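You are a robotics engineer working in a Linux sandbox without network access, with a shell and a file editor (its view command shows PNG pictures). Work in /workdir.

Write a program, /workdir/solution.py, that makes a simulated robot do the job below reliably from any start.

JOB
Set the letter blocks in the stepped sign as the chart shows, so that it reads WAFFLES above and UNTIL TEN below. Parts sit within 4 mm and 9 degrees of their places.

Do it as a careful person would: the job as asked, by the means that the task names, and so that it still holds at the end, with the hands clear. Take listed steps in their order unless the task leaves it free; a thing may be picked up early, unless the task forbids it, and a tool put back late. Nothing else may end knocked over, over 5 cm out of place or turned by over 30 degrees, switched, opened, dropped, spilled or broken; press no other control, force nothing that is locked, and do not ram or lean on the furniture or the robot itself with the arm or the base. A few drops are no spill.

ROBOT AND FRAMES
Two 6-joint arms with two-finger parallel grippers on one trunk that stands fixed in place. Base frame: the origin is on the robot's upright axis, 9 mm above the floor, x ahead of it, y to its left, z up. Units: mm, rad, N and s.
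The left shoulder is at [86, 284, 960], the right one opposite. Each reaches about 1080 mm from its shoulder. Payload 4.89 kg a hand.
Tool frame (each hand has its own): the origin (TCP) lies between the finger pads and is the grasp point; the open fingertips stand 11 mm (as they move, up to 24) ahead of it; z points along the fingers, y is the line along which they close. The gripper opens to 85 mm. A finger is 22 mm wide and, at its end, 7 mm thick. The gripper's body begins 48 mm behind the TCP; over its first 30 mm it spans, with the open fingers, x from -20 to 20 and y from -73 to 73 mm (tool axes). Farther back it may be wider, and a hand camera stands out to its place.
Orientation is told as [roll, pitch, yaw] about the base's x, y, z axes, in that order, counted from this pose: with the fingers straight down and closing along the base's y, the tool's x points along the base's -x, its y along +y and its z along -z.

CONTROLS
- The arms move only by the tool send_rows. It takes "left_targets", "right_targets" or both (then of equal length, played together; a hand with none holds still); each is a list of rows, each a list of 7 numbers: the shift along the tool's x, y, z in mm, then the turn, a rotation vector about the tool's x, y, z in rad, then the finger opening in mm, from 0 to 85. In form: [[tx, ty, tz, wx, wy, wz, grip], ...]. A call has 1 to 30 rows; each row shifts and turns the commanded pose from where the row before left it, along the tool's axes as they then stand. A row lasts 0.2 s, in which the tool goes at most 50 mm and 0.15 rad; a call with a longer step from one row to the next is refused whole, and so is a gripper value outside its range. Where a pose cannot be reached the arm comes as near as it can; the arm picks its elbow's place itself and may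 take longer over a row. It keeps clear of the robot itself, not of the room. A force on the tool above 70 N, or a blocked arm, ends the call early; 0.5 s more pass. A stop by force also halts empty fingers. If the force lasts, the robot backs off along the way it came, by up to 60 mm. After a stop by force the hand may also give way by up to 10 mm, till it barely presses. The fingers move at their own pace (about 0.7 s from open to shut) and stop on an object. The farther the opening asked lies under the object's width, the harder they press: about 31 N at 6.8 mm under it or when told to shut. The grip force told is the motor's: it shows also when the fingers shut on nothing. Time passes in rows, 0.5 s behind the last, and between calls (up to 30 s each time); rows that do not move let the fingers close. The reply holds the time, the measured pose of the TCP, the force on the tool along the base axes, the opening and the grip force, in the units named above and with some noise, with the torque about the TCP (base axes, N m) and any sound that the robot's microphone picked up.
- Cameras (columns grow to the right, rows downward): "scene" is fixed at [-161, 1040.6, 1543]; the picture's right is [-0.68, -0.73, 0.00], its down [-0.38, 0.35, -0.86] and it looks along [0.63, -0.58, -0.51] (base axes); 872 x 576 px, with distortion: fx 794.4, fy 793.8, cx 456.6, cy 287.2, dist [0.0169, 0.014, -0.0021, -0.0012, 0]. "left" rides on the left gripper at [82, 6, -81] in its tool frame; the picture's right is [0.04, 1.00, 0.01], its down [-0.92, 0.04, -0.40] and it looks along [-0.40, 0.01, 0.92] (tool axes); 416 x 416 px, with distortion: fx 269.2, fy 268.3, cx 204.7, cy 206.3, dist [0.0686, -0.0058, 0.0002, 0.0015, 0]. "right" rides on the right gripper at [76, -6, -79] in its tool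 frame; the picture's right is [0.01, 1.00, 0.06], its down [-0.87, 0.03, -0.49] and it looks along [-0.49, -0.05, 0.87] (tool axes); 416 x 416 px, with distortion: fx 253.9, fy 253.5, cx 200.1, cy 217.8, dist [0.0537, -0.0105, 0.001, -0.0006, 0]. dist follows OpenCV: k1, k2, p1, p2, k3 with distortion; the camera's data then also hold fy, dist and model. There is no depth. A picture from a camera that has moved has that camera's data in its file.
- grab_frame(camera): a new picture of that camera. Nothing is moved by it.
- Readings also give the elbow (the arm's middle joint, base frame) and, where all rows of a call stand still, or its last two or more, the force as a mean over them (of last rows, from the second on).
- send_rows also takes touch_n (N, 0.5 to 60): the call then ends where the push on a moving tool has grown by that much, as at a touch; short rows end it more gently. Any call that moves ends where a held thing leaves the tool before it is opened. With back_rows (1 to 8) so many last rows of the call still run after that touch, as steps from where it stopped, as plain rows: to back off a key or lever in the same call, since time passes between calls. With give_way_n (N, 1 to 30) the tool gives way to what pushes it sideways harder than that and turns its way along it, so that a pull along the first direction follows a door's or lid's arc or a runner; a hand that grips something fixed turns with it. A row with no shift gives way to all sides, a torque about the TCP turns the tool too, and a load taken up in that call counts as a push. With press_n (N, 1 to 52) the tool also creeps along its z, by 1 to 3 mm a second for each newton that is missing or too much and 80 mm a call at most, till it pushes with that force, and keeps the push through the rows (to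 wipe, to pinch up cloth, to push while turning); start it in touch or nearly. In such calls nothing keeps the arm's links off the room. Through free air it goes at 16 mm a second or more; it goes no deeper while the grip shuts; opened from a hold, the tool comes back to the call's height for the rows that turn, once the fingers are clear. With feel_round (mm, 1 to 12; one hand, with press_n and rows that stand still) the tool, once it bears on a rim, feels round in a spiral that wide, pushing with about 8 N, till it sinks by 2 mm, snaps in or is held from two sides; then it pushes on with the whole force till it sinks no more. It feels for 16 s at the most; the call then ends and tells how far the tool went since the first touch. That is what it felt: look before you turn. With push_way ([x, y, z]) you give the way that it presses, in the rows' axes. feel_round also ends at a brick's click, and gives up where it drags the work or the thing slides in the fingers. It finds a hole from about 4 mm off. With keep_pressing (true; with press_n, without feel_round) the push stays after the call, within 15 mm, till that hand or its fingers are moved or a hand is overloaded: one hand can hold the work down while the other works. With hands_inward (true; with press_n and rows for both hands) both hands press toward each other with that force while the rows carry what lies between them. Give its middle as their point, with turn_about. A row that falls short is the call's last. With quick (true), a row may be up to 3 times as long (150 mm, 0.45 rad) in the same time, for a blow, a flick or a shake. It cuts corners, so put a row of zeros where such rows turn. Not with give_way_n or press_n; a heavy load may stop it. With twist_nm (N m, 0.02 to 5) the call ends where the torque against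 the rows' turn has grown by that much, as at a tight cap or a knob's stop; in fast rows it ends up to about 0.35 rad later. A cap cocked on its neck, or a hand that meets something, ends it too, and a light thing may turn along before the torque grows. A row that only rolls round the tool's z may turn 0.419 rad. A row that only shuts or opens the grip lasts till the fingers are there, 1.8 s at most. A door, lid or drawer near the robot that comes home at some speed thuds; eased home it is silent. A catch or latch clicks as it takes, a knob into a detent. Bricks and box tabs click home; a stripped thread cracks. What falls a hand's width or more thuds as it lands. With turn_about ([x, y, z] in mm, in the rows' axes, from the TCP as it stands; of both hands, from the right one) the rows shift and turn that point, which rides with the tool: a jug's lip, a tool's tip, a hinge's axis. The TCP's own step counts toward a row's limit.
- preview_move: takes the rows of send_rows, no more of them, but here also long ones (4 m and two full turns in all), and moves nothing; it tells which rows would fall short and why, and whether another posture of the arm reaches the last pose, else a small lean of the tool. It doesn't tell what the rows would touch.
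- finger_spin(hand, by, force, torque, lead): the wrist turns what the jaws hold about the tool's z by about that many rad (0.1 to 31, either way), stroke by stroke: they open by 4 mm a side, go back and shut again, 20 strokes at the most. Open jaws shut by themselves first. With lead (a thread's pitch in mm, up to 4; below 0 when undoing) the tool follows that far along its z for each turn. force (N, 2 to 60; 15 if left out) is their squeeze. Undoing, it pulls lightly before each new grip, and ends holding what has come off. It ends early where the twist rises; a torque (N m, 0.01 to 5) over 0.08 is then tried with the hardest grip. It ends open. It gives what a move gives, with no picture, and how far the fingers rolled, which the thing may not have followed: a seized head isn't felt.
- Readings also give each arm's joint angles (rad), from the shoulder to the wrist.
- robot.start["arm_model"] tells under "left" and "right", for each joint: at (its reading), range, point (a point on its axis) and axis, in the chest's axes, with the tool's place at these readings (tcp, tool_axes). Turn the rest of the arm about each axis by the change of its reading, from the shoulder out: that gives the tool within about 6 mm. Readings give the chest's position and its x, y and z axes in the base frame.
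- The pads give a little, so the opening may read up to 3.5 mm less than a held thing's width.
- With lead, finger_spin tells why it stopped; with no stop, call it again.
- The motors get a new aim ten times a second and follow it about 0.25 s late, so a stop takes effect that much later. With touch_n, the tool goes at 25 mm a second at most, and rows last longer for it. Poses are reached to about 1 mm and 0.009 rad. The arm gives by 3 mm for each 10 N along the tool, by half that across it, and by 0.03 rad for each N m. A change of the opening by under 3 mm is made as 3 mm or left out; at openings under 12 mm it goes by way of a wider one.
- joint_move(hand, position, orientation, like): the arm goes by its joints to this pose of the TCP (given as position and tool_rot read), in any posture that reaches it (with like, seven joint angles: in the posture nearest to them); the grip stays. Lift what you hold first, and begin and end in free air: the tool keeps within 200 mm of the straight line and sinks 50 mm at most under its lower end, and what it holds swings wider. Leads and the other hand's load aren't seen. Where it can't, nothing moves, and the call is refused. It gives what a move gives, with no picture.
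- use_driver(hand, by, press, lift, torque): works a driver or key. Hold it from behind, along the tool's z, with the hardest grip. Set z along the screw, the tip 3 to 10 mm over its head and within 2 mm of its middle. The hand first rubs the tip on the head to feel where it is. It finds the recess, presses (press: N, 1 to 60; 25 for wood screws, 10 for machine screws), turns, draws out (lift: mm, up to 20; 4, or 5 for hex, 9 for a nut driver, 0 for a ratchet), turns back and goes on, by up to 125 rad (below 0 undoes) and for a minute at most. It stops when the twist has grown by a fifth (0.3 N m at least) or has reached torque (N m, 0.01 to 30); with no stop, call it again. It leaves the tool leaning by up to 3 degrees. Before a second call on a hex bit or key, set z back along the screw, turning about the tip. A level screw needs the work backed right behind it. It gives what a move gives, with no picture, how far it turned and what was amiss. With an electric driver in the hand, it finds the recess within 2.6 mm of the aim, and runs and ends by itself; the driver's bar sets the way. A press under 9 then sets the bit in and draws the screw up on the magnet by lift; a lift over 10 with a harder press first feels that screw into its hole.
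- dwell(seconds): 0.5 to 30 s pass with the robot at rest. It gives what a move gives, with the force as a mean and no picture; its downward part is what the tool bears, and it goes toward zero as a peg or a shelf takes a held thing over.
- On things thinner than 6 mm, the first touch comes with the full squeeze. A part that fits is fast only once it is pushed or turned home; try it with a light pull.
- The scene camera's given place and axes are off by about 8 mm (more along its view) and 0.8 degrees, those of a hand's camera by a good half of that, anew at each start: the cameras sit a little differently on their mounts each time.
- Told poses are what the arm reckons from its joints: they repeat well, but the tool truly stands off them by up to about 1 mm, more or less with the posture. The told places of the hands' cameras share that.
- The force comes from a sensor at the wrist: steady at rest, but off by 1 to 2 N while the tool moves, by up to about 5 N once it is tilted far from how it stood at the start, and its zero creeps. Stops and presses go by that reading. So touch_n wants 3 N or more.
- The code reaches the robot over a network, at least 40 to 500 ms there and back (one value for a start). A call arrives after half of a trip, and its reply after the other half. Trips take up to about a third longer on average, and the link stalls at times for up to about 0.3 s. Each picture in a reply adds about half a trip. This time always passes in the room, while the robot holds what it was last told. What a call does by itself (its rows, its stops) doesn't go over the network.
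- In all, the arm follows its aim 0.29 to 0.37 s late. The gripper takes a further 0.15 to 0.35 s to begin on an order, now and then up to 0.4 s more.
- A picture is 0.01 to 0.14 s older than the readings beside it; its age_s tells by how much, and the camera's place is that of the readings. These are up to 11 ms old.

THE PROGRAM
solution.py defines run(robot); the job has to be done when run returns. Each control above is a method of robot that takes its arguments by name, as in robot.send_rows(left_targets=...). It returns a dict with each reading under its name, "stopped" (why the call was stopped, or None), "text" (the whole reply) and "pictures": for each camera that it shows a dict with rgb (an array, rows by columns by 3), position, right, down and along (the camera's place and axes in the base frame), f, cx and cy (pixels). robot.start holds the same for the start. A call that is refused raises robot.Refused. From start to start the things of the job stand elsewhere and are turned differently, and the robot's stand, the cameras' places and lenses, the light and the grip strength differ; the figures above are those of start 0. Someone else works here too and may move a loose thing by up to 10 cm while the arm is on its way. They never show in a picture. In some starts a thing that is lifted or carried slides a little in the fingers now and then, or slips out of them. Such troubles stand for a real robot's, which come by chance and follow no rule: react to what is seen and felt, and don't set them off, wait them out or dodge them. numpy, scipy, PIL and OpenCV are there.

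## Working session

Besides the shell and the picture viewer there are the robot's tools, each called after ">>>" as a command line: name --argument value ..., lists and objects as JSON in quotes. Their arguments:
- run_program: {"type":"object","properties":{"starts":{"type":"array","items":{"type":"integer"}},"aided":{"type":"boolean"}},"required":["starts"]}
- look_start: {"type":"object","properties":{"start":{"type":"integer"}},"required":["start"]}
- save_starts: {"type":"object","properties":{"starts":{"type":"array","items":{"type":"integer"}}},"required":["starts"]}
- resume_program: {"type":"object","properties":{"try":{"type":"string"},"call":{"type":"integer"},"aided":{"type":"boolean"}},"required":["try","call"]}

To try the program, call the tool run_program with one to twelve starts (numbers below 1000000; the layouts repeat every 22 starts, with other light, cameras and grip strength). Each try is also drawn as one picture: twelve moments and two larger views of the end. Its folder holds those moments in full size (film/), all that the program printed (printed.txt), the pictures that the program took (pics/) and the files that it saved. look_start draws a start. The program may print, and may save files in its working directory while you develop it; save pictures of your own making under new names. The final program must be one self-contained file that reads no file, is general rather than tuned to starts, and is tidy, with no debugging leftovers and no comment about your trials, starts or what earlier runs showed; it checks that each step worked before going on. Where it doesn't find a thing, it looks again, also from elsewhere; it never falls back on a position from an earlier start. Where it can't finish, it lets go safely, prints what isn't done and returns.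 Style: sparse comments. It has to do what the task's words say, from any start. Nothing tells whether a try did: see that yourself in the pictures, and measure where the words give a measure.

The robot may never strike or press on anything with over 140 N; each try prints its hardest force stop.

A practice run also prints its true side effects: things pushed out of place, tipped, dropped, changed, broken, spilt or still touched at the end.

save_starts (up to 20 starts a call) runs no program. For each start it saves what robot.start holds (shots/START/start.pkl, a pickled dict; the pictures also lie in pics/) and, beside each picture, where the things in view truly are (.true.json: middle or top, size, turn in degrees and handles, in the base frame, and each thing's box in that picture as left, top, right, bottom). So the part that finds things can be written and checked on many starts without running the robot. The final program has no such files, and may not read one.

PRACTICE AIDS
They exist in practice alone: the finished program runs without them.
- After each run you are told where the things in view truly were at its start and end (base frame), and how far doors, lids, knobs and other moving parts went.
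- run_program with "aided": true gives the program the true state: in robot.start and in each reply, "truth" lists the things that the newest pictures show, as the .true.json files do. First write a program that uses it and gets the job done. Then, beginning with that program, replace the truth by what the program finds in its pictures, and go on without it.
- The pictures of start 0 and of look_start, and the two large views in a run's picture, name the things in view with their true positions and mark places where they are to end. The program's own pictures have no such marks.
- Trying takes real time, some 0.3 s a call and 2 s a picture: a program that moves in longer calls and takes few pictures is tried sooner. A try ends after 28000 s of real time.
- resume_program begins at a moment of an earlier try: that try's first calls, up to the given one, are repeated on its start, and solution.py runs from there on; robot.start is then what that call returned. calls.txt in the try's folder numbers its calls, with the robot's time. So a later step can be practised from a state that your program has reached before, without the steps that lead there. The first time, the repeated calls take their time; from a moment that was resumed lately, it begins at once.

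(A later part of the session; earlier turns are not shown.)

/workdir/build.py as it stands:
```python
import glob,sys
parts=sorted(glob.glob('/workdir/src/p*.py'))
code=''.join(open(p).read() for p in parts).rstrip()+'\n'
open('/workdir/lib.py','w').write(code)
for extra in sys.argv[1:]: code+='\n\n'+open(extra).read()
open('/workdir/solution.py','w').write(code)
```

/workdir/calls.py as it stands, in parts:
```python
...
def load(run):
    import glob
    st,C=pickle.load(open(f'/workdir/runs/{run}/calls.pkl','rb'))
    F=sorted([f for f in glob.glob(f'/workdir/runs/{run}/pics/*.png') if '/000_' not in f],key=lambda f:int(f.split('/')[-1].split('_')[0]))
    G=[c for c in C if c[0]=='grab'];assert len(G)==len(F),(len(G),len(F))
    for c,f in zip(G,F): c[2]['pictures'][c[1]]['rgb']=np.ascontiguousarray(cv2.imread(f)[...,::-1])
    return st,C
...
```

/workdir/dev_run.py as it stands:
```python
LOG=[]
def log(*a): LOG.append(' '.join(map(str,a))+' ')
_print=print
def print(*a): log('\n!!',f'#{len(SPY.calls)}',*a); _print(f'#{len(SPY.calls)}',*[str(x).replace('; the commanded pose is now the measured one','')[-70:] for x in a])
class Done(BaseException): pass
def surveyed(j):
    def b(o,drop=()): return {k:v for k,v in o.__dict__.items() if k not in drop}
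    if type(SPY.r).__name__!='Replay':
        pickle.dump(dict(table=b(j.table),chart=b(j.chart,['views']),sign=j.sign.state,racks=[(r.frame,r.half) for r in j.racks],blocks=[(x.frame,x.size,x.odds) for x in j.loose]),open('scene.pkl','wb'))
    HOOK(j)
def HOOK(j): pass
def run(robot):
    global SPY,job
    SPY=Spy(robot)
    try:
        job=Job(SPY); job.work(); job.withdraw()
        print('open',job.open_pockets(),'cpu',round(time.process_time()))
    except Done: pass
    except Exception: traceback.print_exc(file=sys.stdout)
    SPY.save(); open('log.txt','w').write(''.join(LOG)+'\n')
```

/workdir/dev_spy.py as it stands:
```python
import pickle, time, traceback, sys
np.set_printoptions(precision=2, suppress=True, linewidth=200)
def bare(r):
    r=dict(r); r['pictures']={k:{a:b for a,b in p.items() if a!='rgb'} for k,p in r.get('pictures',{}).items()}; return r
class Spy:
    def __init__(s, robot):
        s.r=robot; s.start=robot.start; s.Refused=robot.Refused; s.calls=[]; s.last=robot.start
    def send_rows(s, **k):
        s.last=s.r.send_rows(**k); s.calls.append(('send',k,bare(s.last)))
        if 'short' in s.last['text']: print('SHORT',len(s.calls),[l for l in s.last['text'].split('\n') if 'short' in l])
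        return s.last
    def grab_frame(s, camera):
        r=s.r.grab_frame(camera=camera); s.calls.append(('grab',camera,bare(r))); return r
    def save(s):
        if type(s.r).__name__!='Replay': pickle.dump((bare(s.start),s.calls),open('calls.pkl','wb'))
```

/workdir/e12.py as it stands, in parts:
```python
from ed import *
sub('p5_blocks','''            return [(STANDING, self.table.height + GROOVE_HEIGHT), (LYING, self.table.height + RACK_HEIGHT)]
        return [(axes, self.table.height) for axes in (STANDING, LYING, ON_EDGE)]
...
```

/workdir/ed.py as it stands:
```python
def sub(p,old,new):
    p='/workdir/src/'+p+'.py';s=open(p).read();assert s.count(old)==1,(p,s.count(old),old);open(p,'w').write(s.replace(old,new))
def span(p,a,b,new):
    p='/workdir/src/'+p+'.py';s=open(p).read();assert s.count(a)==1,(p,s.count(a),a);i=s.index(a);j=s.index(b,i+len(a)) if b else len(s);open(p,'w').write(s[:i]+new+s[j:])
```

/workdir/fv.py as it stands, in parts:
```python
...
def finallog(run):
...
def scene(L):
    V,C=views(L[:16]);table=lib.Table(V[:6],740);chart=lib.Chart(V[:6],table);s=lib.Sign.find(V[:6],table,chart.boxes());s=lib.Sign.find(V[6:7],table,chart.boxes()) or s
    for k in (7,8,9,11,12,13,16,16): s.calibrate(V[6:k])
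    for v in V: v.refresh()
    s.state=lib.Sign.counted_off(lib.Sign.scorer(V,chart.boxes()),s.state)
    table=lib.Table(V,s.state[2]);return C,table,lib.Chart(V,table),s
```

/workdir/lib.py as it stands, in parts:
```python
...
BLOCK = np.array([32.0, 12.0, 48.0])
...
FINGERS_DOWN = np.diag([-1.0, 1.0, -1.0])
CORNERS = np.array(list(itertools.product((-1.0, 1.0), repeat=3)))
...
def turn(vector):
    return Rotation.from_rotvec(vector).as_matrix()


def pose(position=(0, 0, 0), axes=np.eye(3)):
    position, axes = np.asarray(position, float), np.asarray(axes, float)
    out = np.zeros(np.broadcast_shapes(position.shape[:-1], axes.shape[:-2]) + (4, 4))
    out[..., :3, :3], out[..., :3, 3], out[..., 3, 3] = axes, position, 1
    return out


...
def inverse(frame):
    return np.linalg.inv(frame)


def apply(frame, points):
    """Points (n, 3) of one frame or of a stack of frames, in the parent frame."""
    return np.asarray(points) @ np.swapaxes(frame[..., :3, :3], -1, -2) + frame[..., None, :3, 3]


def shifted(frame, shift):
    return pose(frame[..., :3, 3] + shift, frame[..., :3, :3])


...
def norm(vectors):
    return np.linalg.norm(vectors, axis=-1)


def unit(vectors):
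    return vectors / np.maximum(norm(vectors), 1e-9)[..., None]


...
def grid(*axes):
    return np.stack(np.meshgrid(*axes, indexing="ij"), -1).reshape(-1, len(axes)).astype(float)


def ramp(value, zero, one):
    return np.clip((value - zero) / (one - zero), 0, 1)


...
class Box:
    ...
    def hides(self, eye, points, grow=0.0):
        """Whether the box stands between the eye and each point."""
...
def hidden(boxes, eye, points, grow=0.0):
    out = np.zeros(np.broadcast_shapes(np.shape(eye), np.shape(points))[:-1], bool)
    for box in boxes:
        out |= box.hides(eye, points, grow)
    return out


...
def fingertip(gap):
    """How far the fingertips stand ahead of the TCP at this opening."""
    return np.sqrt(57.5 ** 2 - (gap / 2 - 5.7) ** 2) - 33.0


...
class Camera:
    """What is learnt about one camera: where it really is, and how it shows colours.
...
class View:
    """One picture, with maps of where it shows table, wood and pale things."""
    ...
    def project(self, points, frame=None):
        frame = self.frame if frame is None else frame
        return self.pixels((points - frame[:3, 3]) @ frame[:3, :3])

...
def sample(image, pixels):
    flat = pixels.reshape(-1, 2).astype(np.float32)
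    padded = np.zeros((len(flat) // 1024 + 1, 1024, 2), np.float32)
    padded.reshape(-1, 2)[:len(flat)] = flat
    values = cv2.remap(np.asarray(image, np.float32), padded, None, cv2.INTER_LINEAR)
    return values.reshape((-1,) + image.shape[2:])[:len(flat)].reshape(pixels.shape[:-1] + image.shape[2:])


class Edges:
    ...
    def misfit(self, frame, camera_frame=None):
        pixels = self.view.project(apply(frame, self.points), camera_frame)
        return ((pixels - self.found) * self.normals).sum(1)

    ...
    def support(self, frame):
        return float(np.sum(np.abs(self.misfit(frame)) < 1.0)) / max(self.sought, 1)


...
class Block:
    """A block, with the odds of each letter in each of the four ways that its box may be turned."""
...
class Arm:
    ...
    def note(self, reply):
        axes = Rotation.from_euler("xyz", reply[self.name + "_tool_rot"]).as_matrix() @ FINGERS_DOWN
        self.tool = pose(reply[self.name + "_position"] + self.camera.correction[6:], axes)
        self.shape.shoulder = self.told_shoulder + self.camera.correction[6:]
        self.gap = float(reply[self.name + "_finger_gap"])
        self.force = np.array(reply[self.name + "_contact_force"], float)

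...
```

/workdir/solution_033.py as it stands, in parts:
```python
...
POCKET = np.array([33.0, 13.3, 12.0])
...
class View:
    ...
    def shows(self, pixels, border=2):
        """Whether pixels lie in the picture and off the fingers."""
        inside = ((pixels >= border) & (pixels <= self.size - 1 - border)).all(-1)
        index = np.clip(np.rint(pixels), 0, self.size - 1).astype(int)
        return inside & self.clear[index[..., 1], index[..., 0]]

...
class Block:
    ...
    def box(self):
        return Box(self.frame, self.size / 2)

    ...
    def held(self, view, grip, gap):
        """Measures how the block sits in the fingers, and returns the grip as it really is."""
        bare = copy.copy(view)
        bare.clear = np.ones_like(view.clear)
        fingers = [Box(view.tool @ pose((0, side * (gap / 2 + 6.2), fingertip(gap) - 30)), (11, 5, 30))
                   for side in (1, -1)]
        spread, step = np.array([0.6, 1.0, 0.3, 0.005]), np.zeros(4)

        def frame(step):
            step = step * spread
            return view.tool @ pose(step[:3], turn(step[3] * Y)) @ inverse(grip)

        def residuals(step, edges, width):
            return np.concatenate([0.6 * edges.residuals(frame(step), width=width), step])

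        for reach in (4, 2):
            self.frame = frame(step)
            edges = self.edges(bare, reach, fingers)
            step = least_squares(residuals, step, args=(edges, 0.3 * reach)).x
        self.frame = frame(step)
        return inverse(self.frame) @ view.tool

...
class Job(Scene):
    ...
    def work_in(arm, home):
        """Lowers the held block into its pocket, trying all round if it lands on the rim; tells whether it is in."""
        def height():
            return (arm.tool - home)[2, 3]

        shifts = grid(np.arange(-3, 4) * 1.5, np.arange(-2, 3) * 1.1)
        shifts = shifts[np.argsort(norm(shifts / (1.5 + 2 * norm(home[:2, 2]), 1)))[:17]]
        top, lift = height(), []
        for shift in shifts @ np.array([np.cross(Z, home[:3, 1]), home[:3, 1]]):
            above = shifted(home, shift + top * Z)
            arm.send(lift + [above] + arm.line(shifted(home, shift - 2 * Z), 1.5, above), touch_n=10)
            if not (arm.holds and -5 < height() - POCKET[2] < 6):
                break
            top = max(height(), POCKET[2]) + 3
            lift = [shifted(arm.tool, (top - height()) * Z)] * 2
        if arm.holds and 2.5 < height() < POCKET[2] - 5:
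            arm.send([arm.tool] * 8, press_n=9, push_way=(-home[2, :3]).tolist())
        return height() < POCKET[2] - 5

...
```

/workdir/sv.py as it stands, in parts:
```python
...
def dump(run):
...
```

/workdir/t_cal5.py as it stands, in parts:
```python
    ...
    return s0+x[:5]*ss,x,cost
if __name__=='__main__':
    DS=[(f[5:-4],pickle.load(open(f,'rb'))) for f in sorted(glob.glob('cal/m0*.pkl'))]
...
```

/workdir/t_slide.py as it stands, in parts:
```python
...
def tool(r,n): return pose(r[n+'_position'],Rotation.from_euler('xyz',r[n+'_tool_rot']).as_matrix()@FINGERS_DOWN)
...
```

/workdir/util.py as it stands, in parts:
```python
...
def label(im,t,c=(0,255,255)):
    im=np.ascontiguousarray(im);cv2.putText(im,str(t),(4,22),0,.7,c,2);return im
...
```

```bash
cd /workdir; cat > t_held5.py <<'E'
from fv import *
from lib import *
import sys
lib.log=lambda *a:None
np.set_printoptions(precision=1)
def cases():
    for f in sorted(glob.glob('held/*.pkl')):
        for d in pickle.load(open(f,'rb')):
            c=Camera();c.correction[:len(d['corr'])]=d['corr'];c.table,c.white=d['colours']
            v=View(d['pic'],c,d['tool'],d['gap']);fr=v.tool@inverse(d['grip'])
            t=min([t for t in d['truth'] if 'block' in t['name']],key=lambda t:norm(t['centre']-fr[:3,3]))
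            n=d['cam'];T,r=d['before'][0];T0=pose(r[n+'_position']+c.correction[6:],Rotation.from_euler('xyz',r[n+'_tool_rot']).as_matrix()@FINGERS_DOWN) if r else None
            sl=np.full(3,np.nan)
            if r:
                t0=min([t for t in T if 'block' in t['name']],key=lambda t:norm(t['centre']-T0[:3,3]));sl=(apply(inverse(v.tool),[t['centre']])-apply(inverse(T0),[t0['centre']]))[0]@d['grip'][:3,:3].T
            yield f"{f[14:-4]}:{d['i']}",v,d['grip'],d['gap'],d['size'],t,sl
def held(self, view, grip, gap):
    bare = copy.copy(view)
    bare.clear = np.ones_like(view.clear)
    fingers = [Box(view.tool @ pose((0, side * (gap / 2 + 6.2), fingertip(gap) - 30)), (11, 5, 30)) for side in (1, -1)]
    def frame(step, slide):
        step = step * ((1.0, 1.0, 1.5, 0.02) if slide else (0.6, 1.0, 0.3, 0.005))
        return shifted(view.tool @ pose(step[:3], turn(step[3] * Y)) @ inverse(grip), -slide * Z)
    def residuals(step, slide, edges, width):
        return np.concatenate([0.6 * edges.residuals(frame(step, slide), width=width), step])
    out=[]
    for slide in (0,3,6,9):
        step=np.zeros(4)
        for reach in (4, 2):
            self.frame = frame(step, slide)
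            edges = self.edges(bare, reach, fingers)
            step = least_squares(residuals, step, args=(slide, edges, 0.3 * reach)).x
        f=frame(step,slide)
        out.append((edges.support(f),np.sum(edges.weights*(abs(edges.misfit(f))<1)),step@step,f))
    return out
if __name__=='__main__':
  R=[]
  for name,v,grip,gap,size,t,sl in cases():
    fr=v.tool@inverse(grip);A=fr[:3,:3];o=held(Block(fr,size),v,grip,gap)
    R.append((name,sl,(t['centre']-fr[:3,3])@A,[(s,w,c,(f[:3,3]-fr[:3,3])@A) for s,w,c,f in o],gap,A[2]))
  pickle.dump(R,open('tmp/held.pkl','wb'))
  for name,sl,tr,o,gap,up in R:
    w=np.array([x[1]-x[2]/2 for x in o]);b=np.argmax(w)
    if norm(sl)>2.4 or w[b]>w[0]+2: print(name,f'g{gap:.0f}','slid',sl,'true',tr,'old',o[0][3],'new',o[b][3],w-w[0])
E
python3 build.py dev_spy.py dev_run.py; time python3 t_held5.py; python3 final.py
```

```text
123:87 g12 slid [ 0.4 -0.7 -0.7] true [ 0.5 -0.3  0.5] old [-0.4  0.6 -0.2] new [-1.1  0.3 -6. ] [ 0.   9.3 13.5 13.1]
123:153 g12 slid [-0.1  0.  -4.2] true [-1.9  0.2 -3. ] old [-0.1 -0.2  0.1] new [ 0.3 -0.3 -2.5] [0.  9.4 7.2 1.9]
123:161 g12 slid [0.3 0.4 0.1] true [-1.8  0.7 -2.7] old [-0.4 -0.2 -0.3] new [ 0.4 -0.3 -2.2] [ 0.  10.8  5.6 -2.6]
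123:171 g12 slid [ 0.4 -0.1 -0.3] true [-1.   0.5 -2.5] old [-0.4  0.3 -0.2] new [-1.   0.3 -3.3] [ 0.  20.  16.5  2.9]
123:213 g12 slid [ 0.5  0.3 -2.7] true [-2.   0.5 -2. ] old [-0.6 -0.  -0.6] new [-0.6 -0.  -0.6] [  0.   -0.4 -10.2 -16.5]
123:239 g12 slid [-0.1  0.1 -0.2] true [-1.2  0.4  1. ] old [-0.1 -0.1  0.1] new [-1.3 -0.2 -2.1] [ 0.   2.9  1.1 -9.2]
123:370 g31 slid [-0.9  1.5 -0.2] true [-0.2  0.7 -0.1] old [-0.3 -0.8  0.4] new [ 0.1 -0.7 -8.6] [ 0.  -7.3 -1.5 56.7]
123:469 g31 slid [-0.2 -0.7  0.7] true [ 0.3  1.6 -5.2] old [-0.4  0.8  0.5] new [ 0.3  1.5 -3.2] [ 0.   7.6 -1.2 -7. ]
145:168 g12 slid [ 1.   0.2 -0.6] true [ 0.6  0.4 -0.1] old [-0.  -0.4  0.1] new [ 0.6 -0.3 -1.8] [  0.    2.3 -13.3 -13.6]
145:181 g12 slid [ 0.9 -0.2 -2.9] true [ 0.9 -0.3 -2.4] old [-0.7  0.1 -0.2] new [ 0.2  0.1 -2.6] [ 0.   5.5 -0.7 -0.6]
145:265 g32 slid [ 0.7 -0.4 -1.6] true [-0.1 -0.6 -2.1] old [-0.6 -0.7  0.3] new [-0.1 -0.7 -8.8] [0.  3.3 2.8 5.9]
145:291 g12 slid [ 1.   0.  -4.1] true [ 0.4 -0.2 -4.6] old [-0.4  0.   0. ] new [-0.2  0.  -5.5] [0.  8.5 9.6 9.6]
145:358 g12 slid [-0.5 -0.4 -0.4] true [ 0.3 -0.3  0.1] old [0.5 0.1 0.1] new [ 0.8  0.1 -1.1] [ 0.   2.5 -1.3 -6.3]
145:410 g32 slid [-0.5  0.  -5.6] true [-0.7  0.2 -5.6] old [ 0.1 -0.3  0.4] new [ 0.1  0.5 -4.7] [ 0.  33.5 31.8  7.6]
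145:423 g12 slid [-0.5 -0.1 -0.8] true [ 0.2  0.4 -0.2] old [0.1 0.4 0. ] new [ 9.6  0.1 -1.5] [ 0.   7.3  6.8 12. ]
145:435 g12 slid [ 1.   0.6 -1.7] true [ 0.5 -0.1 -2.2] old [-0.4 -0.1 -0.8] new [ 1.6 -0.1 -4.3] [  0.    9.3   7.7 -12.9]
156:161 g12 slid [-0.  -0.1 -0.5] true [-0.1 -0.4  0.1] old [-1.1 -0.   0.5] new [-1.2 -0.  -2.1] [ 0.  16.8  7.7  5.2]
156:198 g12 slid [-0.4 -0.1  0.3] true [ 0.1 -0.2  0.9] old [0.3 0.5 0.2] new [-1.8  0.4 -1.6] [ 0.   4.8 -1.6  1.1]
156:259 g12 slid [-0.5 -0.1 -2.4] true [-0.2 -0.2 -1.8] old [-1.1  0.   0.1] new [-0.  -0.2 -2.6] [ 0.   6.2  2.9 -2.8]
156:287 g12 slid [ 0.4 -0.1 -1.9] true [-0.4  0.  -1.3] old [0.1 0.1 0.1] new [-0.1  0.1 -1.3] [ 0.   4.4 -7.5 -5.1]
156:302 g12 slid [ 0.9 -0.3 -0.1] true [-0.3 -0.4  0.5] old [-0.4  0.8  0. ] new [-1.7  0.8 -2.5] [ 0.   5.2  3.4 -5.6]
156:516 g12 slid [-0.6 -1.  -4. ] true [-1.5 -0.5 -3.4] old [ 0.2 -0.3 -0.1] new [-1.3 -0.1 -3.8] [ 0.  17.1 10.4 -2.9]
156:555 g12 slid [-0.1  0.2 -0.3] true [ 0.2 -0.   0.3] old [ 0.2  1.1 -0.2] new [ 0.6  1.2 -1.4] [ 0.  12.6 -0.3  5.1]
156:592 g12 slid [-0.7 -0.3 -0.5] true [ 0.2 -0.7  0.1] old [0.1 0.3 0.1] new [-1.4  0.4 -2.4] [ 0.   5.   3.3 -5.7]
141:103 g11 slid [-0.1 -0.7 -0.6] true [-0.2 -0.7  0.6] old [ 0.1 -0.4  0. ] new [-0.8 -0.5 -4.5] [ 0.  12.7 14.9  9.8]
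141:142 g11 slid [-1.3  0.3 -0.7] true [-0.4 -0.3  0.5] old [ 0.1 -0.3  0. ] new [-1.2 -0.6 -5.3] [ 0.  -5.   3.7 -7.3]
143:79 g12 slid [ 0.4 -0.6 -2.9] true [ 0.6 -0.6 -1.7] old [ 1.1 -1.  -0.1] new [-0.2 -1.  -3. ] [0.  9.4 3.3 3.6]
143:145 g12 slid [-0.2  0.3 -0.6] true [-0.6 -0.   0.6] old [-0.6  0.4 -0.1] new [-0.1  0.3 -1.4] [0.  8.3 7.3 7.8]
143:222 g12 slid [-0.4 -0.3 -0.2] true [ 0.2 -0.1  1. ] old [0.1 1.1 0.1] new [-0.7  1.1 -4.4] [ 0.  -2.   3.3  0.3]
143:235 g12 slid [-0.2  0.1 -0.1] true [-0.1 -0.3  1.1] old [-0.1  0.5  0. ] new [ 0.3  0.4 -0.5] [ 0.   4.4 -0.  -4.6]
143:323 g12 slid [-0.2  0.3 -0.3] true [0.3 0.5 1.2] old [-0.2  0.8  0. ] new [-1.2  0.8 -5.4] [0.  3.5 3.7 3.6]
143:337 g12 slid [0.8 0.1 0.2] true [0.4 0.1 1.4] old [-0.8  0.4  0.3] new [-0.1  0.1 -5.1] [  0.    0.1   6.4 -10.5]
143:349 g12 slid [-0.1  0.5  0.4] true [0.9 0.3 1.6] old [-0.3  0.8  0. ] new [ 0.7  0.7 -0.7] [ 0.   3.9 -1.3 -3.2]
170:246 g30 slid [ 1.1 -1.  -4. ] true [ 0.3 -0.9 -4.7] old [-0.2 -0.1 -0. ] new [-0.2  0.1 -5.2] [ 0.  15.9 21.9  8.7]
170:294 g11 slid [-0.4  0.  -2.3] true [ 0.   0.2 -2.4] old [-0.7  0.1  0. ] new [-0.3  0.1 -1.9] [ 0.   9.9  3.9 -2.7]
170:382 g11 slid [ 0.5 -0.4 -0.5] true [ 0.6 -0.5 -0.6] old [-0.3 -0.  -0. ] new [ 0.4 -0.  -0.7] [ 0.   3.7 -5.5 -7.8]
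170:395 g11 slid [-0.1  0.3 -0.1] true [-0.4  0.3 -0.2] old [-0.4 -0.2  0. ] new [-0.4 -0.2 -0.4] [  0.    3.2 -17.2 -21.6]
170:409 g11 slid [-0.1 -0.4  0.5] true [-0.1 -0.  -0.1] old [-0.2 -0.1 -0.1] new [-0.8 -0.1 -2.4] [0.  4.5 1.9 0.8]
170:457 g11 slid [-0.9 -0.5 -1.6] true [-1.6  0.4 -2. ] old [ 0.2  0.3 -0.3] new [ 0.5  0.2 -7. ] [ 0.   3.  10.6 15.6]
170:523 g30 slid [ 0.  -1.6  0.4] true [ 0.1 -0.5  0.1] old [ 0.   0.6 -0. ] new [ 0.3 -0.4 -1.6] [  0.    5.  -14.8 -15.5]
170:535 g11 slid [ 0.5 -0.3 -4. ] true [ 0.3 -0.2 -4.1] old [-0.5 -0.1  0. ] new [-0.3 -0.1 -3.4] [ 0.  15.5 15.3  8.6]
170:551 g11 slid [ 0.1 -0.6 -3.7] true [ 0.6 -0.7 -4. ] old [-1.2 -0.2 -0.1] new [-0.1 -0.2 -3.9] [ 0.  13.5 14.  -4.4]
170:590 g11 slid [ 0.9 -0.2  0.1] true [ 0.7 -0.4 -0.4] old [0.3 0.2 0.1] new [-0.7  0.1 -1.9] [  0.    3.1  -2.9 -13.7]
2004:89 g12 slid [-1.2  0.1 -0.4] true [-0.7  0.4 -0.8] old [-0.1  0.3 -0.1] new [ 0.   0.4 -3.3] [0.  4.5 2.2 1.2]
2004:114 g12 slid [-0.8  1.5  0. ] true [-2.5  0.4  0.2] old [-0.5  0.  -0.2] new [ 0.7  0.  -2. ] [  0.    4.9  -6.7 -21.3]
2004:155 g12 slid [-1.7  0.5 -0.2] true [-2.   0.3 -0.1] old [-0.6  0.2 -0. ] new [-0.2  0.2 -0.9] [ 0.   2.1 -6.6 -7.1]
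2004:182 g12 slid [-0.9  0.3 -0.6] true [-1.7 -0.4 -0.4] old [-0.4 -0.1 -0. ] new [-1.3 -0.1 -2.4] [ 0.   7.6  3.4 -2.3]
2004:279 g12 slid [ 0.1 -1.3 -0.8] true [ 0.5 -0.2 -0.6] old [ 0.4 -0.3 -0. ] new [ 0.3 -0.3 -0.9] [ 0.   6.2 -3.4 -7.6]
2004:332 g12 slid [ 0.2  0.5 -4.5] true [-0.8 -0.2 -4.3] old [-0.5 -0.3 -0.1] new [-0.2 -0.3 -3.9] [ 0.  20.2 14.3  3.4]
2004:375 g12 slid [ 0.9  0.1 -0.9] true [ 1.  -0.1 -1. ] old [0.1 0.2 0.1] new [-9.1  0.2  0.9] [ 0.  16.3 20.2 21.8]
2004:387 g12 slid [-0.1  1.   0.3] true [-0.2  0.4 -0.2] old [ 0.5  0.3 -0.3] new [ 0.6 -0.1 -8.8] [ 0.  -2.5  9.5 12.8]
2009:121 g12 slid [ 0.   0.7 -0.4] true [-0.1  0.2  0.1] old [-0.2  0.7  0.1] new [ 0.4  0.7 -2.5] [ 0.   2.   0.8 -5.8]
2009:199 g12 slid [1.6 0.5 0.2] true [0.6 0.3 0.7] old [-0.1  0.4  0.1] new [ 0.6  0.4 -2.1] [ 0.   2.7 -1.2 -5.9]
2009:227 g12 slid [ 0.2  0.3 -0.3] true [ 1.  -0.5  0.2] old [-0.5  0.2  0.1] new [ 0.8  0.3 -3. ] [ 0.   3.   0.5 -3.5]
2009:253 g12 slid [ 0.6  1.1 -3.1] true [ 1.7  0.5 -2.6] old [ 1.3  0.5 -0.2] new [ 0.5  0.5 -2.1] [ 0.   1.4 -0.   0.2]
2009:280 g12 slid [-0.2 -0.2  0.3] true [0.5 0.4 0.8] old [0.  0.2 0. ] new [ 0.1  0.2 -4.8] [ 0.   6.3  6.7 -0.9]
2009:293 g12 slid [ 0.3  0.4 -3.3] true [-1.4 -0.1 -2.8] old [-0.6 -0.5 -0. ] new [-0.2 -0.4 -3. ] [0.  9.9 7.6 2. ]
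2009:304 g12 slid [ 1.9 -1.2  0.4] true [ 0.2 -0.5  0.9] old [-0.5  0.1  0.1] new [ 0.3  0.2 -3. ] [ 0.   2.7 -1.2 -1.6]
2010:89 g11 slid [-1.9  0.6 -1. ] true [-1.1  0.7 -1.3] old [-0.5  0.1 -0.1] new [-0.   0.1 -2.2] [0.  8.7 5.1 0.3]
2010:195 g11 slid [-1.1  1.4 -0.4] true [-0.3  0.8 -0.1] old [ 0.3  0.  -0.1] new [ 0.3 -0.  -6. ] [ 0.   4.4  5.2 -0.7]
2010:208 g11 slid [-0.3  1.1  0.2] true [-0.   1.1 -0.1] old [0.1 0.3 0. ] new [ 0.8  0.2 -1.6] [ 0.   8.3  3.3 -6. ]
2010:234 g11 slid [-0.2  0.9 -3.6] true [-0.   0.3 -3.9] old [ 0.1 -0.1 -0. ] new [-0.6 -0.2 -4.5] [ 0.   9.9 15.5  6.1]
2010:272 g11 slid [0.3 0.5 0.1] true [ 0.2  0.5 -0.2] old [-0.3  0.  -0. ] new [-0.7  0.1 -0.8] [  0.    2.4  -5.6 -11.5]
2011:102 g11 slid [-0.1 -0.7 -0.6] true [-0.2 -0.5 -0.9] old [ 0.1 -0.2  0.2] new [ 0.7 -0.1 -1.6] [ 0.   6.3  5.1 -9.3]
2011:207 g11 slid [ 0.5 -0.   0.4] true [ 0.9 -0.2 -0.4] old [-0.  -0.2  0. ] new [-0.1 -0.1 -5.3] [ 0.  -2.2  3.2  0.2]
2011:220 g11 slid [ 0.5  0.7 -0.3] true [ 0.1  0.8 -0.6] old [-0.1 -0.1 -0. ] new [-0.1 -0.1 -4.8] [ 0.   4.9  5.9 -4.4]
2011:246 g11 slid [-0.2  1.  -0.2] true [ 0.2  0.3 -0.5] old [ 0.2 -0.2  0.1] new [-0.1 -0.1 -3.2] [ 0.   7.1  5.7 -1.8]
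2011:259 g11 slid [ 0.1 -0.3  0.1] true [ 0.1  0.1 -0.2] old [-0.4  0.3  0. ] new [-0.   0.2 -4.7] [0.  0.4 6.7 4.4]
2012:191 g11 slid [-0.5 -0.4  0.8] true [-0.3 -0.2  0.6] old [0.1 0.4 0.1] new [-0.6  0.4 -3. ] [0.  4.9 1.8 0.5]
2012:270 g11 slid [-0.3  0.3 -0.1] true [-0.8  0.3  0.7] old [0.1 0.2 0. ] new [ 0.5  0.1 -4.6] [ 0.   3.   9.9 -1.7]
2012:309 g11 slid [-0.9 -0.   0.3] true [ 0.7 -0.   0.1] old [ 0.1 -0.1 -0. ] new [-0.8 -0.1 -2.5] [ 0.   2.9  0.8 -5.7]
2013:143 g12 slid [ 0.2 -0.7  0.7] true [-0.2  0.   1.1] old [-0.3 -0.2 -0. ] new [-1.3 -0.  -1.8] [ 0.   3.3  2.4 -1.2]
2013:169 g12 slid [0.3 0.1 0.2] true [ 0.9 -0.2  0.6] old [-0.1  0.   0. ] new [-0.4 -0.  -3. ] [  0.    2.6  -4.4 -17.4]
2013:221 g12 slid [ 0.1  0.9 -4.3] true [-0.9  0.7 -3.9] old [-0.3  0.  -0.1] new [ 1.1 -0.2 -4.2] [ 0.  12.5  1.7 -3.9]
2013:274 g12 slid [-0.2  0.  -0. ] true [-0.2  0.3  0.6] old [-0.4 -0.5  0.1] new [ 0.7 -0.4 -8.6] [ 0.  12.9 12.9 13.7]
2013:286 g12 slid [-0.9  0.4  0.6] true [-0.3 -0.2  1. ] old [ 0.2 -0.1  0.1] new [-0.8 -0.1 -3.6] [ 0.   5.5  2.1 -5.8]
unused ['run', '_']
2148 lines; longest 120 []
real	0m23.174s
user	0m22.450s
sys	0m0.223s
```

```bash
cd /workdir; cat > t_held6.py <<'E'
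from t_held5 import *
def slide_scores(self, view, grip, gap, S):
    """score for each slide"""
    fingers = [Box(view.tool @ pose((0, side * (gap / 2 + 6.2), fingertip(gap) - 30)), (11, 5, 30)) for side in (1, -1)]
    frame=view.tool@inverse(grip);way=np.abs(grip[:3,1]).round()
    ridges=np.unique(CORNERS*(1-way),axis=0)[:,None]*(self.size/2-0.4)+np.linspace(-0.3,0.3,7)[:,None]*way*self.size
    pts=apply(frame,ridges)
    P=pts+(S[:,:1]*-Z+S[:,1:]*np.cross(Z,view.tool[:3,1]))[:,None,None]
    px=view.project(P);nrm=unit(px[...,-1:,::-1]-px[...,:1,::-1])*[1,-1]
    logs=np.log(view.rgb.astype(np.float32)+15)
    seen=~hidden(fingers,view.eye,P,1)&~Box(frame,self.size/2-1.2).hides(view.eye,pts)&(px<view.size-3).all(-1)
    ch=norm(((sample(logs,px+1.2*nrm)-sample(logs,px-1.2*nrm))*seen[...,None]).mean(2))
    return ch,seen.mean(2)
S=grid(np.arange(-2,13.1,.5),np.arange(-3,3.1,.5))
if __name__=='__main__':
  R=[]
  for name,v,grip,gap,size,t,sl in cases():
    fr=v.tool@inverse(grip);d=t['centre']-fr[:3,3]
    R.append((name,np.array([-d[2],d@np.cross(Z,v.tool[:3,1])]),*slide_scores(Block(fr,size),v,grip,gap,S),gap,-v.tool[2,:3]))
  pickle.dump(R,open('tmp/held6.pkl','wb'))
E
cat > t_held7.py <<'E'
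from t_held6 import *
R=pickle.load(open('tmp/held6.pkl','rb'));T=np.array([r[1] for r in R]);G=np.array([r[4] for r in R])
print(len(R),(T[:,0]>2).sum())
best=None
for c in (.05,.1,.2,.4):
  for pen in (0,.25,.5,1):
    for kx in (.05,.15):
      E=[]
      for name,t,ch,seen,gap,dn in R:
        s=(np.log(ch+c)*1).sum(1)-pen*ramp(abs(S[:,0]),.5,2.5)-kx*S[:,1]**2-0.03*S[:,0]
        E.append(S[np.argmax(s)])
      E=np.array(E);e=abs(E-T);k=((e[:,0]>2).sum(),np.sqrt((e[:,0]**2).mean()))
      print(c,pen,kx,k[0],'%.2f'%k[1],end=' | ')
      if best is None or k<best[0]: best=k,E
  print()
for r,e in zip(R,best[1]):
    if abs(e-r[1])[0]>1.6 or r[1][0]>2: print(r[0],f'g{r[4]:.0f}',r[5],'true',r[1],'est',e,r[3][60], '!!' if abs(e-r[1])[0]>1.6 else '')
E
python3 t_held6.py; python3 t_held7.py
```

```text
250 20
0.05 0 0.05 30 1.61 | 0.05 0 0.15 30 1.57 | 0.05 0.25 0.05 21 1.53 | 0.05 0.25 0.15 18 1.47 | 0.05 0.5 0.05 16 1.23 | 0.05 0.5 0.15 15 1.16 | 0.05 1 0.05 14 1.17 | 0.05 1 0.15 13 1.09 | 
0.1 0 0.05 31 1.61 | 0.1 0 0.15 31 1.57 | 0.1 0.25 0.05 21 1.52 | 0.1 0.25 0.15 19 1.47 | 0.1 0.5 0.05 18 1.28 | 0.1 0.5 0.15 15 1.20 | 0.1 1 0.05 14 1.09 | 0.1 1 0.15 11 1.05 | 
0.2 0 0.05 31 1.61 | 0.2 0 0.15 29 1.54 | 0.2 0.25 0.05 23 1.49 | 0.2 0.25 0.15 17 1.43 | 0.2 0.5 0.05 16 1.38 | 0.2 0.5 0.15 12 1.35 | 0.2 1 0.05 15 1.17 | 0.2 1 0.15 13 1.13 | 
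0.4 0 0.05 30 1.58 | 0.4 0 0.15 27 1.52 | 0.4 0.25 0.05 21 1.43 | 0.4 0.25 0.15 15 1.41 | 0.4 0.5 0.05 13 1.14 | 0.4 0.5 0.15 11 1.35 | 0.4 1 0.05 14 1.12 | 0.4 1 0.15 12 1.11 | 
123:153 g12 [0.6 0.  0.8] true [3.  1.9] est [ 2.5 -0.5] [1. 1. 0. 1.] 
123:161 g12 [ 0.6 -0.   0.8] true [2.7 1.8] est [ 2.5 -1. ] [1. 1. 0. 1.] 
123:171 g12 [0.6 0.  0.8] true [2.5 1. ] est [ 3.5 -0.5] [1. 1. 0. 1.] 
123:213 g12 [ 0.6 -0.   0.8] true [2. 2.] est [1. 0.] [1. 1. 0. 1.] 
123:469 g31 [-0.7 -0.   0.7] true [5.2 1.6] est [-0.5  0.5] [1. 1. 0. 1.] !!
145:181 g12 [0.1 0.  1. ] true [ 2.4 -0.9] est [ 4. -1.] [1. 1. 0. 1.] 
145:265 g32 [-0.5  0.   0.9] true [2.1 0.6] est [-0.5  1. ] [1. 1. 0. 1.] !!
145:291 g12 [-0.  0.  1.] true [ 4.6 -0.4] est [0.5 2.5] [1. 1. 0. 1.] !!
145:398 g47 [0.1 0.  1. ] true [0.3 0.1] est [-1.5  1. ] [0. 1. 1. 1.] !!
145:410 g32 [ 0.7 -0.   0.7] true [5.6 0.2] est [5. 1.] [0. 1. 1. 1.] 
145:435 g12 [ 0.7 -0.   0.7] true [ 2.2 -0.5] est [ 3.  -0.5] [1. 1. 0. 1.] 
156:516 g12 [0.4 0.  0.9] true [ 3.4 -1.5] est [ 3.5 -1. ] [0. 1. 1. 1.] 
141:77 g11 [ 0. -0.  1.] true [-1.   0.6] est [1. 0.] [1. 1. 0. 1.] !!
141:168 g11 [0. 0. 1.] true [-1.1 -0.4] est [0.5 0. ] [1. 1. 0. 1.] !!
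143:119 g12 [-0.  0.  1.] true [-1.6  0.2] est [0.5 0.5] [1. 1. 0. 1.] !!
143:132 g12 [0. 0. 1.] true [-1.7 -0.2] est [0.5 0. ] [1. 1. 0. 1.] !!
143:309 g12 [ 0. -0.  1.] true [-1.9 -0.4] est [0. 0.] [1. 1. 0. 1.] !!
143:323 g12 [-0. -0.  1.] true [-1.2 -0.3] est [0.5 0. ] [1. 1. 0. 1.] !!
143:349 g12 [-0.  0.  1.] true [-1.6 -0.9] est [0.5 0. ] [1. 1. 0. 1.] !!
143:362 g12 [ 0. -0.  1.] true [-1.4  0.2] est [0.5 0.5] [1. 1. 0. 1.] !!
170:246 g30 [0.8 0.  0.6] true [4.7 0.9] est [5.  0.5] [1. 1. 0. 1.] 
170:294 g11 [ 0. -0.  1.] true [ 2.4 -0. ] est [1.5 1. ] [1. 1. 0. 1.] 
170:371 g30 [-0.8  0.   0.6] true [ 1.8 -0.1] est [-0.5 -0.5] [1. 1. 0. 1.] !!
170:535 g11 [-0. -0.  1.] true [ 4.1 -0.3] est [3.5 0.5] [1. 1. 0. 1.] 
170:551 g11 [-0. -0.  1.] true [ 4.  -0.6] est [3.5 0.5] [1. 1. 0. 1.] 
170:565 g45 [-0.9  0.   0.5] true [-5.7  0.3] est [-1.5  1.5] [0. 1. 1. 1.] !!
170:578 g11 [-0.7 -0.   0.7] true [1.2 0.9] est [-0.5  0. ] [0. 1. 1. 1.] !!
2004:332 g12 [-0.  0.  1.] true [4.3 0.8] est [-0.5  2.5] [1. 1. 0. 1.] !!
2009:253 g12 [0. 0. 1.] true [2.6 1.6] est [0.  1.5] [0. 1. 1. 1.] !!
2009:293 g12 [-0.  0.  1.] true [2.8 1.4] est [1.  1.5] [1. 1. 0. 1.] !!
2010:234 g11 [-0.  0.  1.] true [3.9 0. ] est [3.5 0. ] [0. 1. 1. 1.] 
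2011:102 g11 [-0. -0.  1.] true [0.9 0.2] est [-1.  0.] [1. 1. 0. 1.] !!
2012:257 g11 [0. 0. 1.] true [-0.3  1. ] est [-2.   0.5] [1. 1. 0. 1.] !!
2013:221 g12 [ 0.4 -0.   0.9] true [3.9 0.9] est [ 3.5 -0.5] [1. 1. 0. 1.] 
2013:299 g12 [ 0. -0.  1.] true [-1.1  0.5] est [0.5 0.5] [1. 1. 0. 1.] !!
```

```bash
cd /workdir; cat > t_held8.py <<'E'
from t_held6 import *
ims=[]
for name,v,grip,gap,size,t,sl in cases():
    if name not in sys.argv[1:]: continue
    fr=v.tool@inverse(grip);way=np.abs(grip[:3,1]).round()
    ridges=np.unique(CORNERS*(1-way),axis=0)[:,None]*(size/2-0.4)+np.array([-0.7,0.7])[:,None]*way*size
    c=v.project(fr[:3,3]).astype(int);x0,y0=c[0]-35,min(c[1]-85,416-180);k=4
    im=cv2.resize((255*(v.rgb[y0:y0+180,x0:x0+70,::-1]/255.)**.6).astype(np.uint8),None,fx=k,fy=k,interpolation=cv2.INTER_CUBIC)
    for s,col in((0,(0,0,255)),(4,(255,0,0))):
        for p in v.project(apply(fr,ridges)-s*Z).reshape(-1,2): cv2.circle(im,tuple(((p-(x0,y0)+.5)*k).astype(int)),2,col,-1)
    ims.append(label(im,name))
cv2.imwrite('tmp/m.png',np.hstack(ims))
E
python3 t_held8.py 145:291 2004:332 2009:253 2009:293 2012:257 2004:279
```

```text
(no output)
```

View /workdir/tmp/m.png

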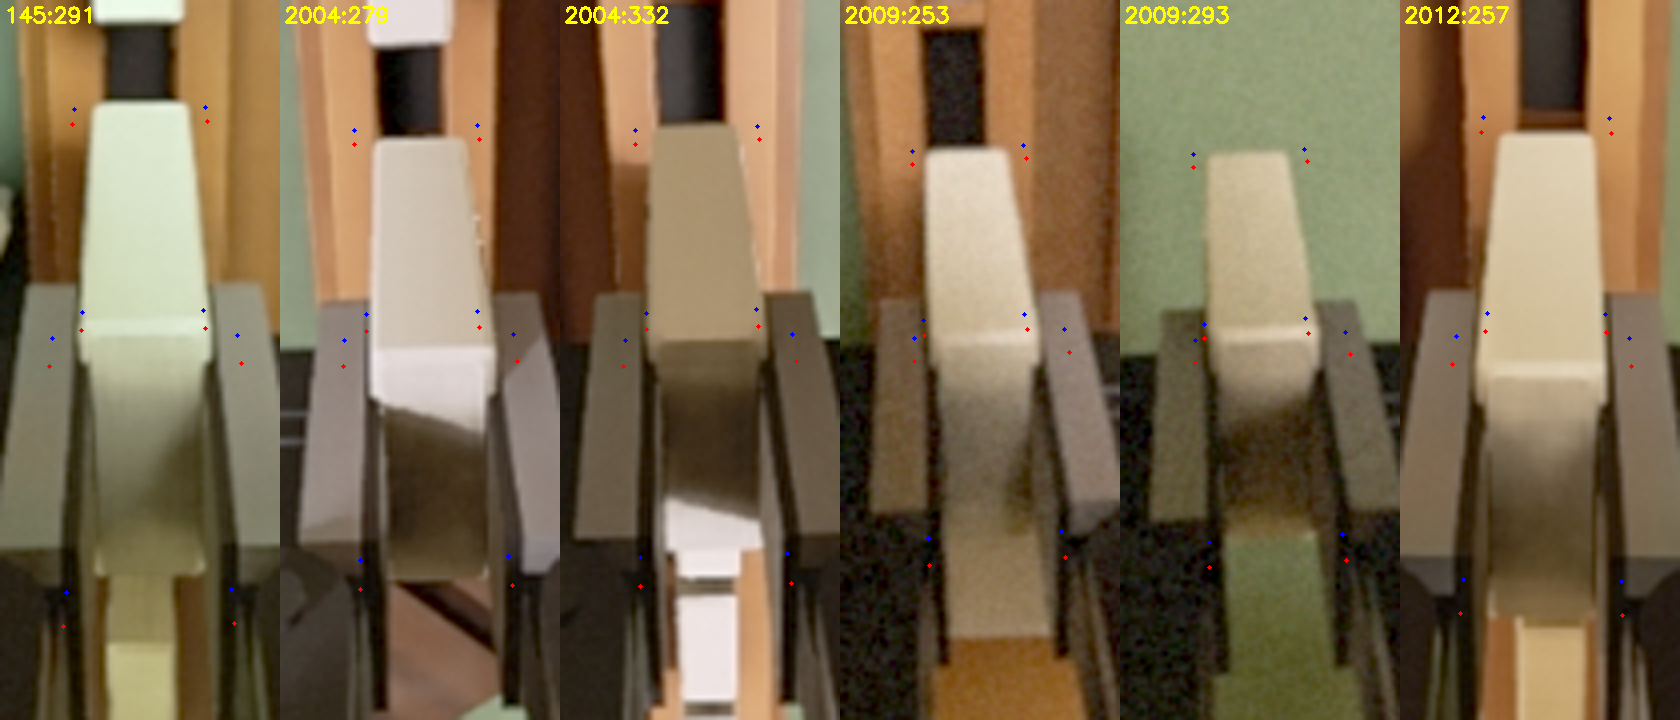

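```bash
cd /workdir; cat > t_held7.py <<'E'
from t_held6 import *
R=pickle.load(open('tmp/held6.pkl','rb'));T=np.array([r[1] for r in R]);G=np.array([r[4] for r in R])
for c in (.1,.2,.4):
  for pen in (.25,.5,.75):
    for kx in (.3,.6,1.2):
      E=[]
      for name,t,ch,seen,gap,dn in R:
        s=(np.log(ch+c)*1).sum(1)-pen*ramp(abs(S[:,0]),.5,2.5)-kx*S[:,1]**2-0.03*S[:,0]
        E.append(S[np.argmax(s)])
      E=np.array(E);e=(E-T)[:,0]
      print(c,pen,kx,'over',np.sort(e[e>2.5]),'under',(e<-2.3).sum(),(e[G<20]<-2.3).sum(),end=' | ')
    print()
E
python3 t_held7.py; cat > t_held9.py <<'E'
from t_held6 import *
L=finallog('033_start2022');C,table,chart,s=scene(L);out=[]
for l in L:
    if l['call'] in (192,205,227,250,270):
        v=View(l['pic'],C[l['cam']],shifted(l['tool'],C[l['cam']].correction[6:]),11.2);size=BLOCK*s.scale
        al=turn(np.radians(0)*Y)@-Z;grip=pose(size*Z/2+al*(20-fingertip(size[1])),np.stack([np.cross(Y,al),Y,al],-1))
        ch,seen=slide_scores(Block(v.tool@inverse(grip),size),v,grip,11.2,S)
        sc=np.log(ch+.2).sum(1)-.5*ramp(abs(S[:,0]),.5,2.5)-.6*S[:,1]**2-0.03*S[:,0]
        print(l['call'],v.tool[2,:3],S[np.argmax(sc)],sc.reshape(31,-1).max(1)[::2]-sc.max())
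        out.append(dict(i=l['call'],pic=l['pic'],tool=v.tool,corr=v.camera.correction,colours=(v.camera.table,v.camera.white),grip=grip,gap=11.2,size=size,truth=[dict(name='block',centre=(v.tool@inverse(grip))[:3,3])],before=[(None,{})],cam=l['cam']))
pickle.dump(out,open('held/033_start2022.pkl','wb'))
E
python3 t_held9.py
```

```text
0.1 0.25 0.3 over [ 2.6  2.6  3.7  3.7  5.1 11.6] under 3 0 | 0.1 0.25 0.6 over [ 2.6  2.9  3.7  5.1 11.6] under 3 0 | 0.1 0.25 1.2 over [ 2.6  2.9  3.7  5.1 11.6] under 2 0 | 
0.1 0.5 0.3 over [2.6 3.7 4.2 5.1] under 3 1 | 0.1 0.5 0.6 over [ 2.6  3.7  5.1 11.6] under 2 0 | 0.1 0.5 1.2 over [ 2.6  3.7  5.1 11.6] under 2 0 | 
0.1 0.75 0.3 over [3.7 4.2 5.1] under 3 1 | 0.1 0.75 0.6 over [2.6 3.7 5.1] under 2 0 | 0.1 0.75 1.2 over [2.6 3.7 5.1] under 2 0 | 
0.2 0.25 0.3 over [ 2.6  2.6  3.7  5.1 11.6] under 3 0 | 0.2 0.25 0.6 over [ 2.6  3.7  5.1 11.6] under 2 0 | 0.2 0.25 1.2 over [ 2.6  3.7  5.1 11.6] under 2 0 | 
0.2 0.5 0.3 over [ 3.7  5.1 11.6] under 2 0 | 0.2 0.5 0.6 over [ 3.7  5.1 11.6] under 2 0 | 0.2 0.5 1.2 over [ 3.7  5.1 11.6] under 2 0 | 
0.2 0.75 0.3 over [4.2 5.1] under 2 0 | 0.2 0.75 0.6 over [3.7 5.1] under 2 0 | 0.2 0.75 1.2 over [3.7 5.1] under 2 0 | 
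0.4 0.25 0.3 over [ 3.7  5.1 11.6] under 3 1 | 0.4 0.25 0.6 over [ 3.7  5.1 11.6] under 2 0 | 0.4 0.25 1.2 over [ 3.7  5.1 11.6] under 2 0 | 
0.4 0.5 0.3 over [ 3.7  5.1 11.6] under 2 0 | 0.4 0.5 0.6 over [ 3.7  5.1 11.6] under 2 0 | 0.4 0.5 1.2 over [ 3.7  5.1 11.6] under 2 0 | 
0.4 0.75 0.3 over [5.1 5.2] under 2 0 | 0.4 0.75 0.6 over [4.2 5.1] under 2 0 | 0.4 0.75 1.2 over [3.7 5.1] under 2 0 | 
192 [ 0.  0. -1.] [-0.5 -0.5] [-1.4 -0.  -0.1 -1.3 -2.3 -3.3 -4.  -3.8 -3.7 -3.8 -3.8 -3.7 -3.8 -4.2 -4.6 -5. ]
205 [-0. -0. -1.] [ 6.  -0.5] [-2.4 -2.2 -2.9 -3.1 -2.2 -1.3 -1.  -0.7  0.  -0.3 -1.7 -3.1 -4.1 -3.9 -3.5 -3.5]
227 [-0. -0. -1.] [ 6.  -0.5] [-2.1 -2.7 -3.3 -2.9 -2.2 -1.4 -1.2 -0.5  0.  -0.7 -2.1 -3.4 -4.5 -4.3 -4.  -3.8]
250 [ 0. -0. -1.] [3.5 0.5] [-1.1 -1.  -0.9 -1.2 -1.6 -0.4 -0.1 -0.4 -0.4 -0.9 -2.  -3.7 -3.9 -3.6 -3.4 -3.6]
270 [-0. -0. -1.] [-0.5  0. ] [-1.4 -0.2 -0.  -1.7 -3.5 -4.5 -5.7 -5.3 -5.2 -5.3 -5.5 -5.8 -5.9 -6.3 -6.6 -6.9]
```

```bash
cd /workdir; cat > e13.py <<'E'
from ed import *
sub('p5_blocks','''    def held(self, view, grip, gap):
''','''    def slide(self, view, closing):
        """How far the held block has slid down, told from its edges that run from finger to finger."""
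        slides, logs = np.arange(-1.5, 12, 0.5), np.log(view.rgb + 15.0)
        ridges = np.unique(CORNERS * (1 - closing), axis=0)[:, None] + np.linspace(-0.6, 0.6, 7)[:, None] * closing
        points = apply(self.frame, ridges * (self.size / 2 - 0.4))
        pixels = view.project(points - slides[:, None, None, None] * Z)
        across = 1.2 * unit(pixels[..., -1:, ::-1] - pixels[..., :1, ::-1]) * [1, -1]
        seen = view.shows(pixels) & ~self.box.hides(view.eye, points, -1.2)
        changes = (sample(logs, pixels + across) - sample(logs, pixels - across)) * seen[..., None]
        scores = np.log(norm(changes.mean(2)) + 0.2).sum(1) - 0.75 * ramp(np.abs(slides), 0.5, 2.5) - 0.03 * slides
        best = slides[np.argmax(scores)]
        return best if best > 1.5 else 0.0

    def held(self, view, grip, gap):
''')
sub('p5_blocks','''        spread, step = np.array([0.6, 1.0, 0.3, 0.005]), np.zeros(4)

        def frame(step):
            step = step * spread
            return view.tool @ pose(step[:3], turn(step[3] * Y)) @ inverse(grip)
''','''        spread, step = np.array([0.6, 1.0, 0.3, 0.005]), np.zeros(4)
        self.frame = view.tool @ inverse(grip)
        slide = self.slide(bare, np.abs(grip[:3, 1]).round())
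        slide and log(f"SLID {slide}")  # DEV

        def frame(step):
            step = step * spread
            return shifted(view.tool @ pose(step[:3], turn(step[3] * Y)) @ inverse(grip), -slide * Z)
''')
sub('p8_set','''            top = max(height(), POCKET[2]) + 3
''','''            top = height() + POCKET[2] + 2
''')
E
python3 e13.py; python3 build.py dev_spy.py dev_run.py; cat > t_held10.py <<'E'
from t_held5 import *
import solution_033 as old
E=[]
for name,v,grip,gap,size,t,sl in cases():
    fr=v.tool@inverse(grip);A=np.array([np.cross(Z,v.tool[:3,1]),v.tool[:3,1],Z]).T
    a=old.Block(fr,size);a.held(v,grip,gap);b=Block(fr,size);b.held(v,grip,gap)
    tr=(t['centre']-fr[:3,3])@A;a=(a.centre-fr[:3,3])@A;b=(b.centre-fr[:3,3])@A
    if norm(a-b)>.01 or tr[2]<-2.2: print(name,f'g{gap:.0f}',tr,a,b,'!!'*int(abs(b-tr)[2]>2))
E
python3 t_held10.py
```

```text
123:153 g12 [ 1.9  0.2 -3. ] [ 0.1 -0.2  0.1] [-0.1 -0.2 -2.3] 
123:161 g12 [ 1.8  0.7 -2.7] [ 0.4 -0.2 -0.3] [-0.  -0.2 -2. ] 
123:171 g12 [ 1.   0.5 -2.5] [ 0.4  0.3 -0.2] [ 0.1  0.4 -3.5] 
123:469 g31 [ 1.6  0.3 -5.2] [ 0.8 -0.4  0.5] [ 0.8 -0.4  0.5] !!
145:181 g12 [-0.9 -0.3 -2.4] [ 0.7  0.1 -0.2] [-0.3  0.1 -2.9] 
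145:291 g12 [-0.4 -0.2 -4.6] [0.4 0.  0. ] [-0.   0.  -5.9] 
145:410 g32 [ 0.2 -0.7 -5.6] [-0.3  0.1  0.4] [ 0.1  0.1 -5.1] 
145:435 g12 [-0.5 -0.1 -2.2] [ 0.4 -0.1 -0.8] [ 0.1 -0.1 -3.4] 
156:259 g12 [ 0.2 -0.2 -1.8] [1.1 0.  0.1] [-0.1 -0.2 -3. ] 
156:516 g12 [-1.5  0.5 -3.4] [ 0.2  0.3 -0.1] [ 0.1  0.3 -3.2] 
143:79 g12 [ 0.6  0.6 -1.7] [ 1.1  1.  -0.1] [ 0.1  1.  -2.5] 
170:246 g30 [ 0.9 -0.3 -4.7] [ 0.1  0.2 -0. ] [ 0.1  0.2 -5.2] 
170:294 g11 [-0.   0.2 -2.4] [0.7 0.1 0. ] [-0.1  0.1 -2.4] 
170:457 g11 [-1.6 -0.4 -2. ] [ 0.2 -0.3 -0.3] [-0.1 -0.3 -1.9] 
170:535 g11 [-0.3 -0.2 -4.1] [ 0.5 -0.1  0. ] [ 0.  -0.1 -3.9] 
170:551 g11 [-0.6 -0.7 -4. ] [ 1.2 -0.2 -0.1] [ 0.1 -0.1 -3.9] 
2004:89 g12 [ 0.7  0.4 -0.8] [ 0.1  0.3 -0.1] [ 0.   0.3 -3.5] !!
2004:182 g12 [ 1.7 -0.4 -0.4] [ 0.4 -0.1 -0. ] [-0.  -0.1 -5.4] !!
2004:332 g12 [ 0.8 -0.2 -4.3] [ 0.5 -0.3 -0.1] [ 0.1 -0.3 -4. ] 
2009:253 g12 [ 1.6 -0.5 -2.6] [ 1.3 -0.5 -0.2] [-0.  -0.5 -3.9] 
2009:293 g12 [ 1.4 -0.1 -2.8] [ 0.6 -0.5 -0. ] [-0.  -0.4 -3.5] 
2010:89 g11 [ 1.1  0.7 -1.3] [ 0.5  0.1 -0.1] [-0.2  0.1 -2.4] 
2010:234 g11 [ 0.  -0.3 -3.9] [ 0.1  0.1 -0. ] [ 0.   0.2 -3.5] 
2013:221 g12 [ 0.9  0.7 -3.9] [ 0.3  0.  -0.1] [-0.1 -0.1 -3.5] 
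2022:205 g11 [0. 0. 0.] [-0.  0.  0.] [-0.4 -0.1 -5.5] !!
2022:227 g11 [0. 0. 0.] [-0.   0.   0.1] [-0.5 -0.1 -5.5] !!
2022:250 g11 [0. 0. 0.] [ 0.4 -0.1 -0. ] [ 0.4 -0.1 -4.1] !!
```

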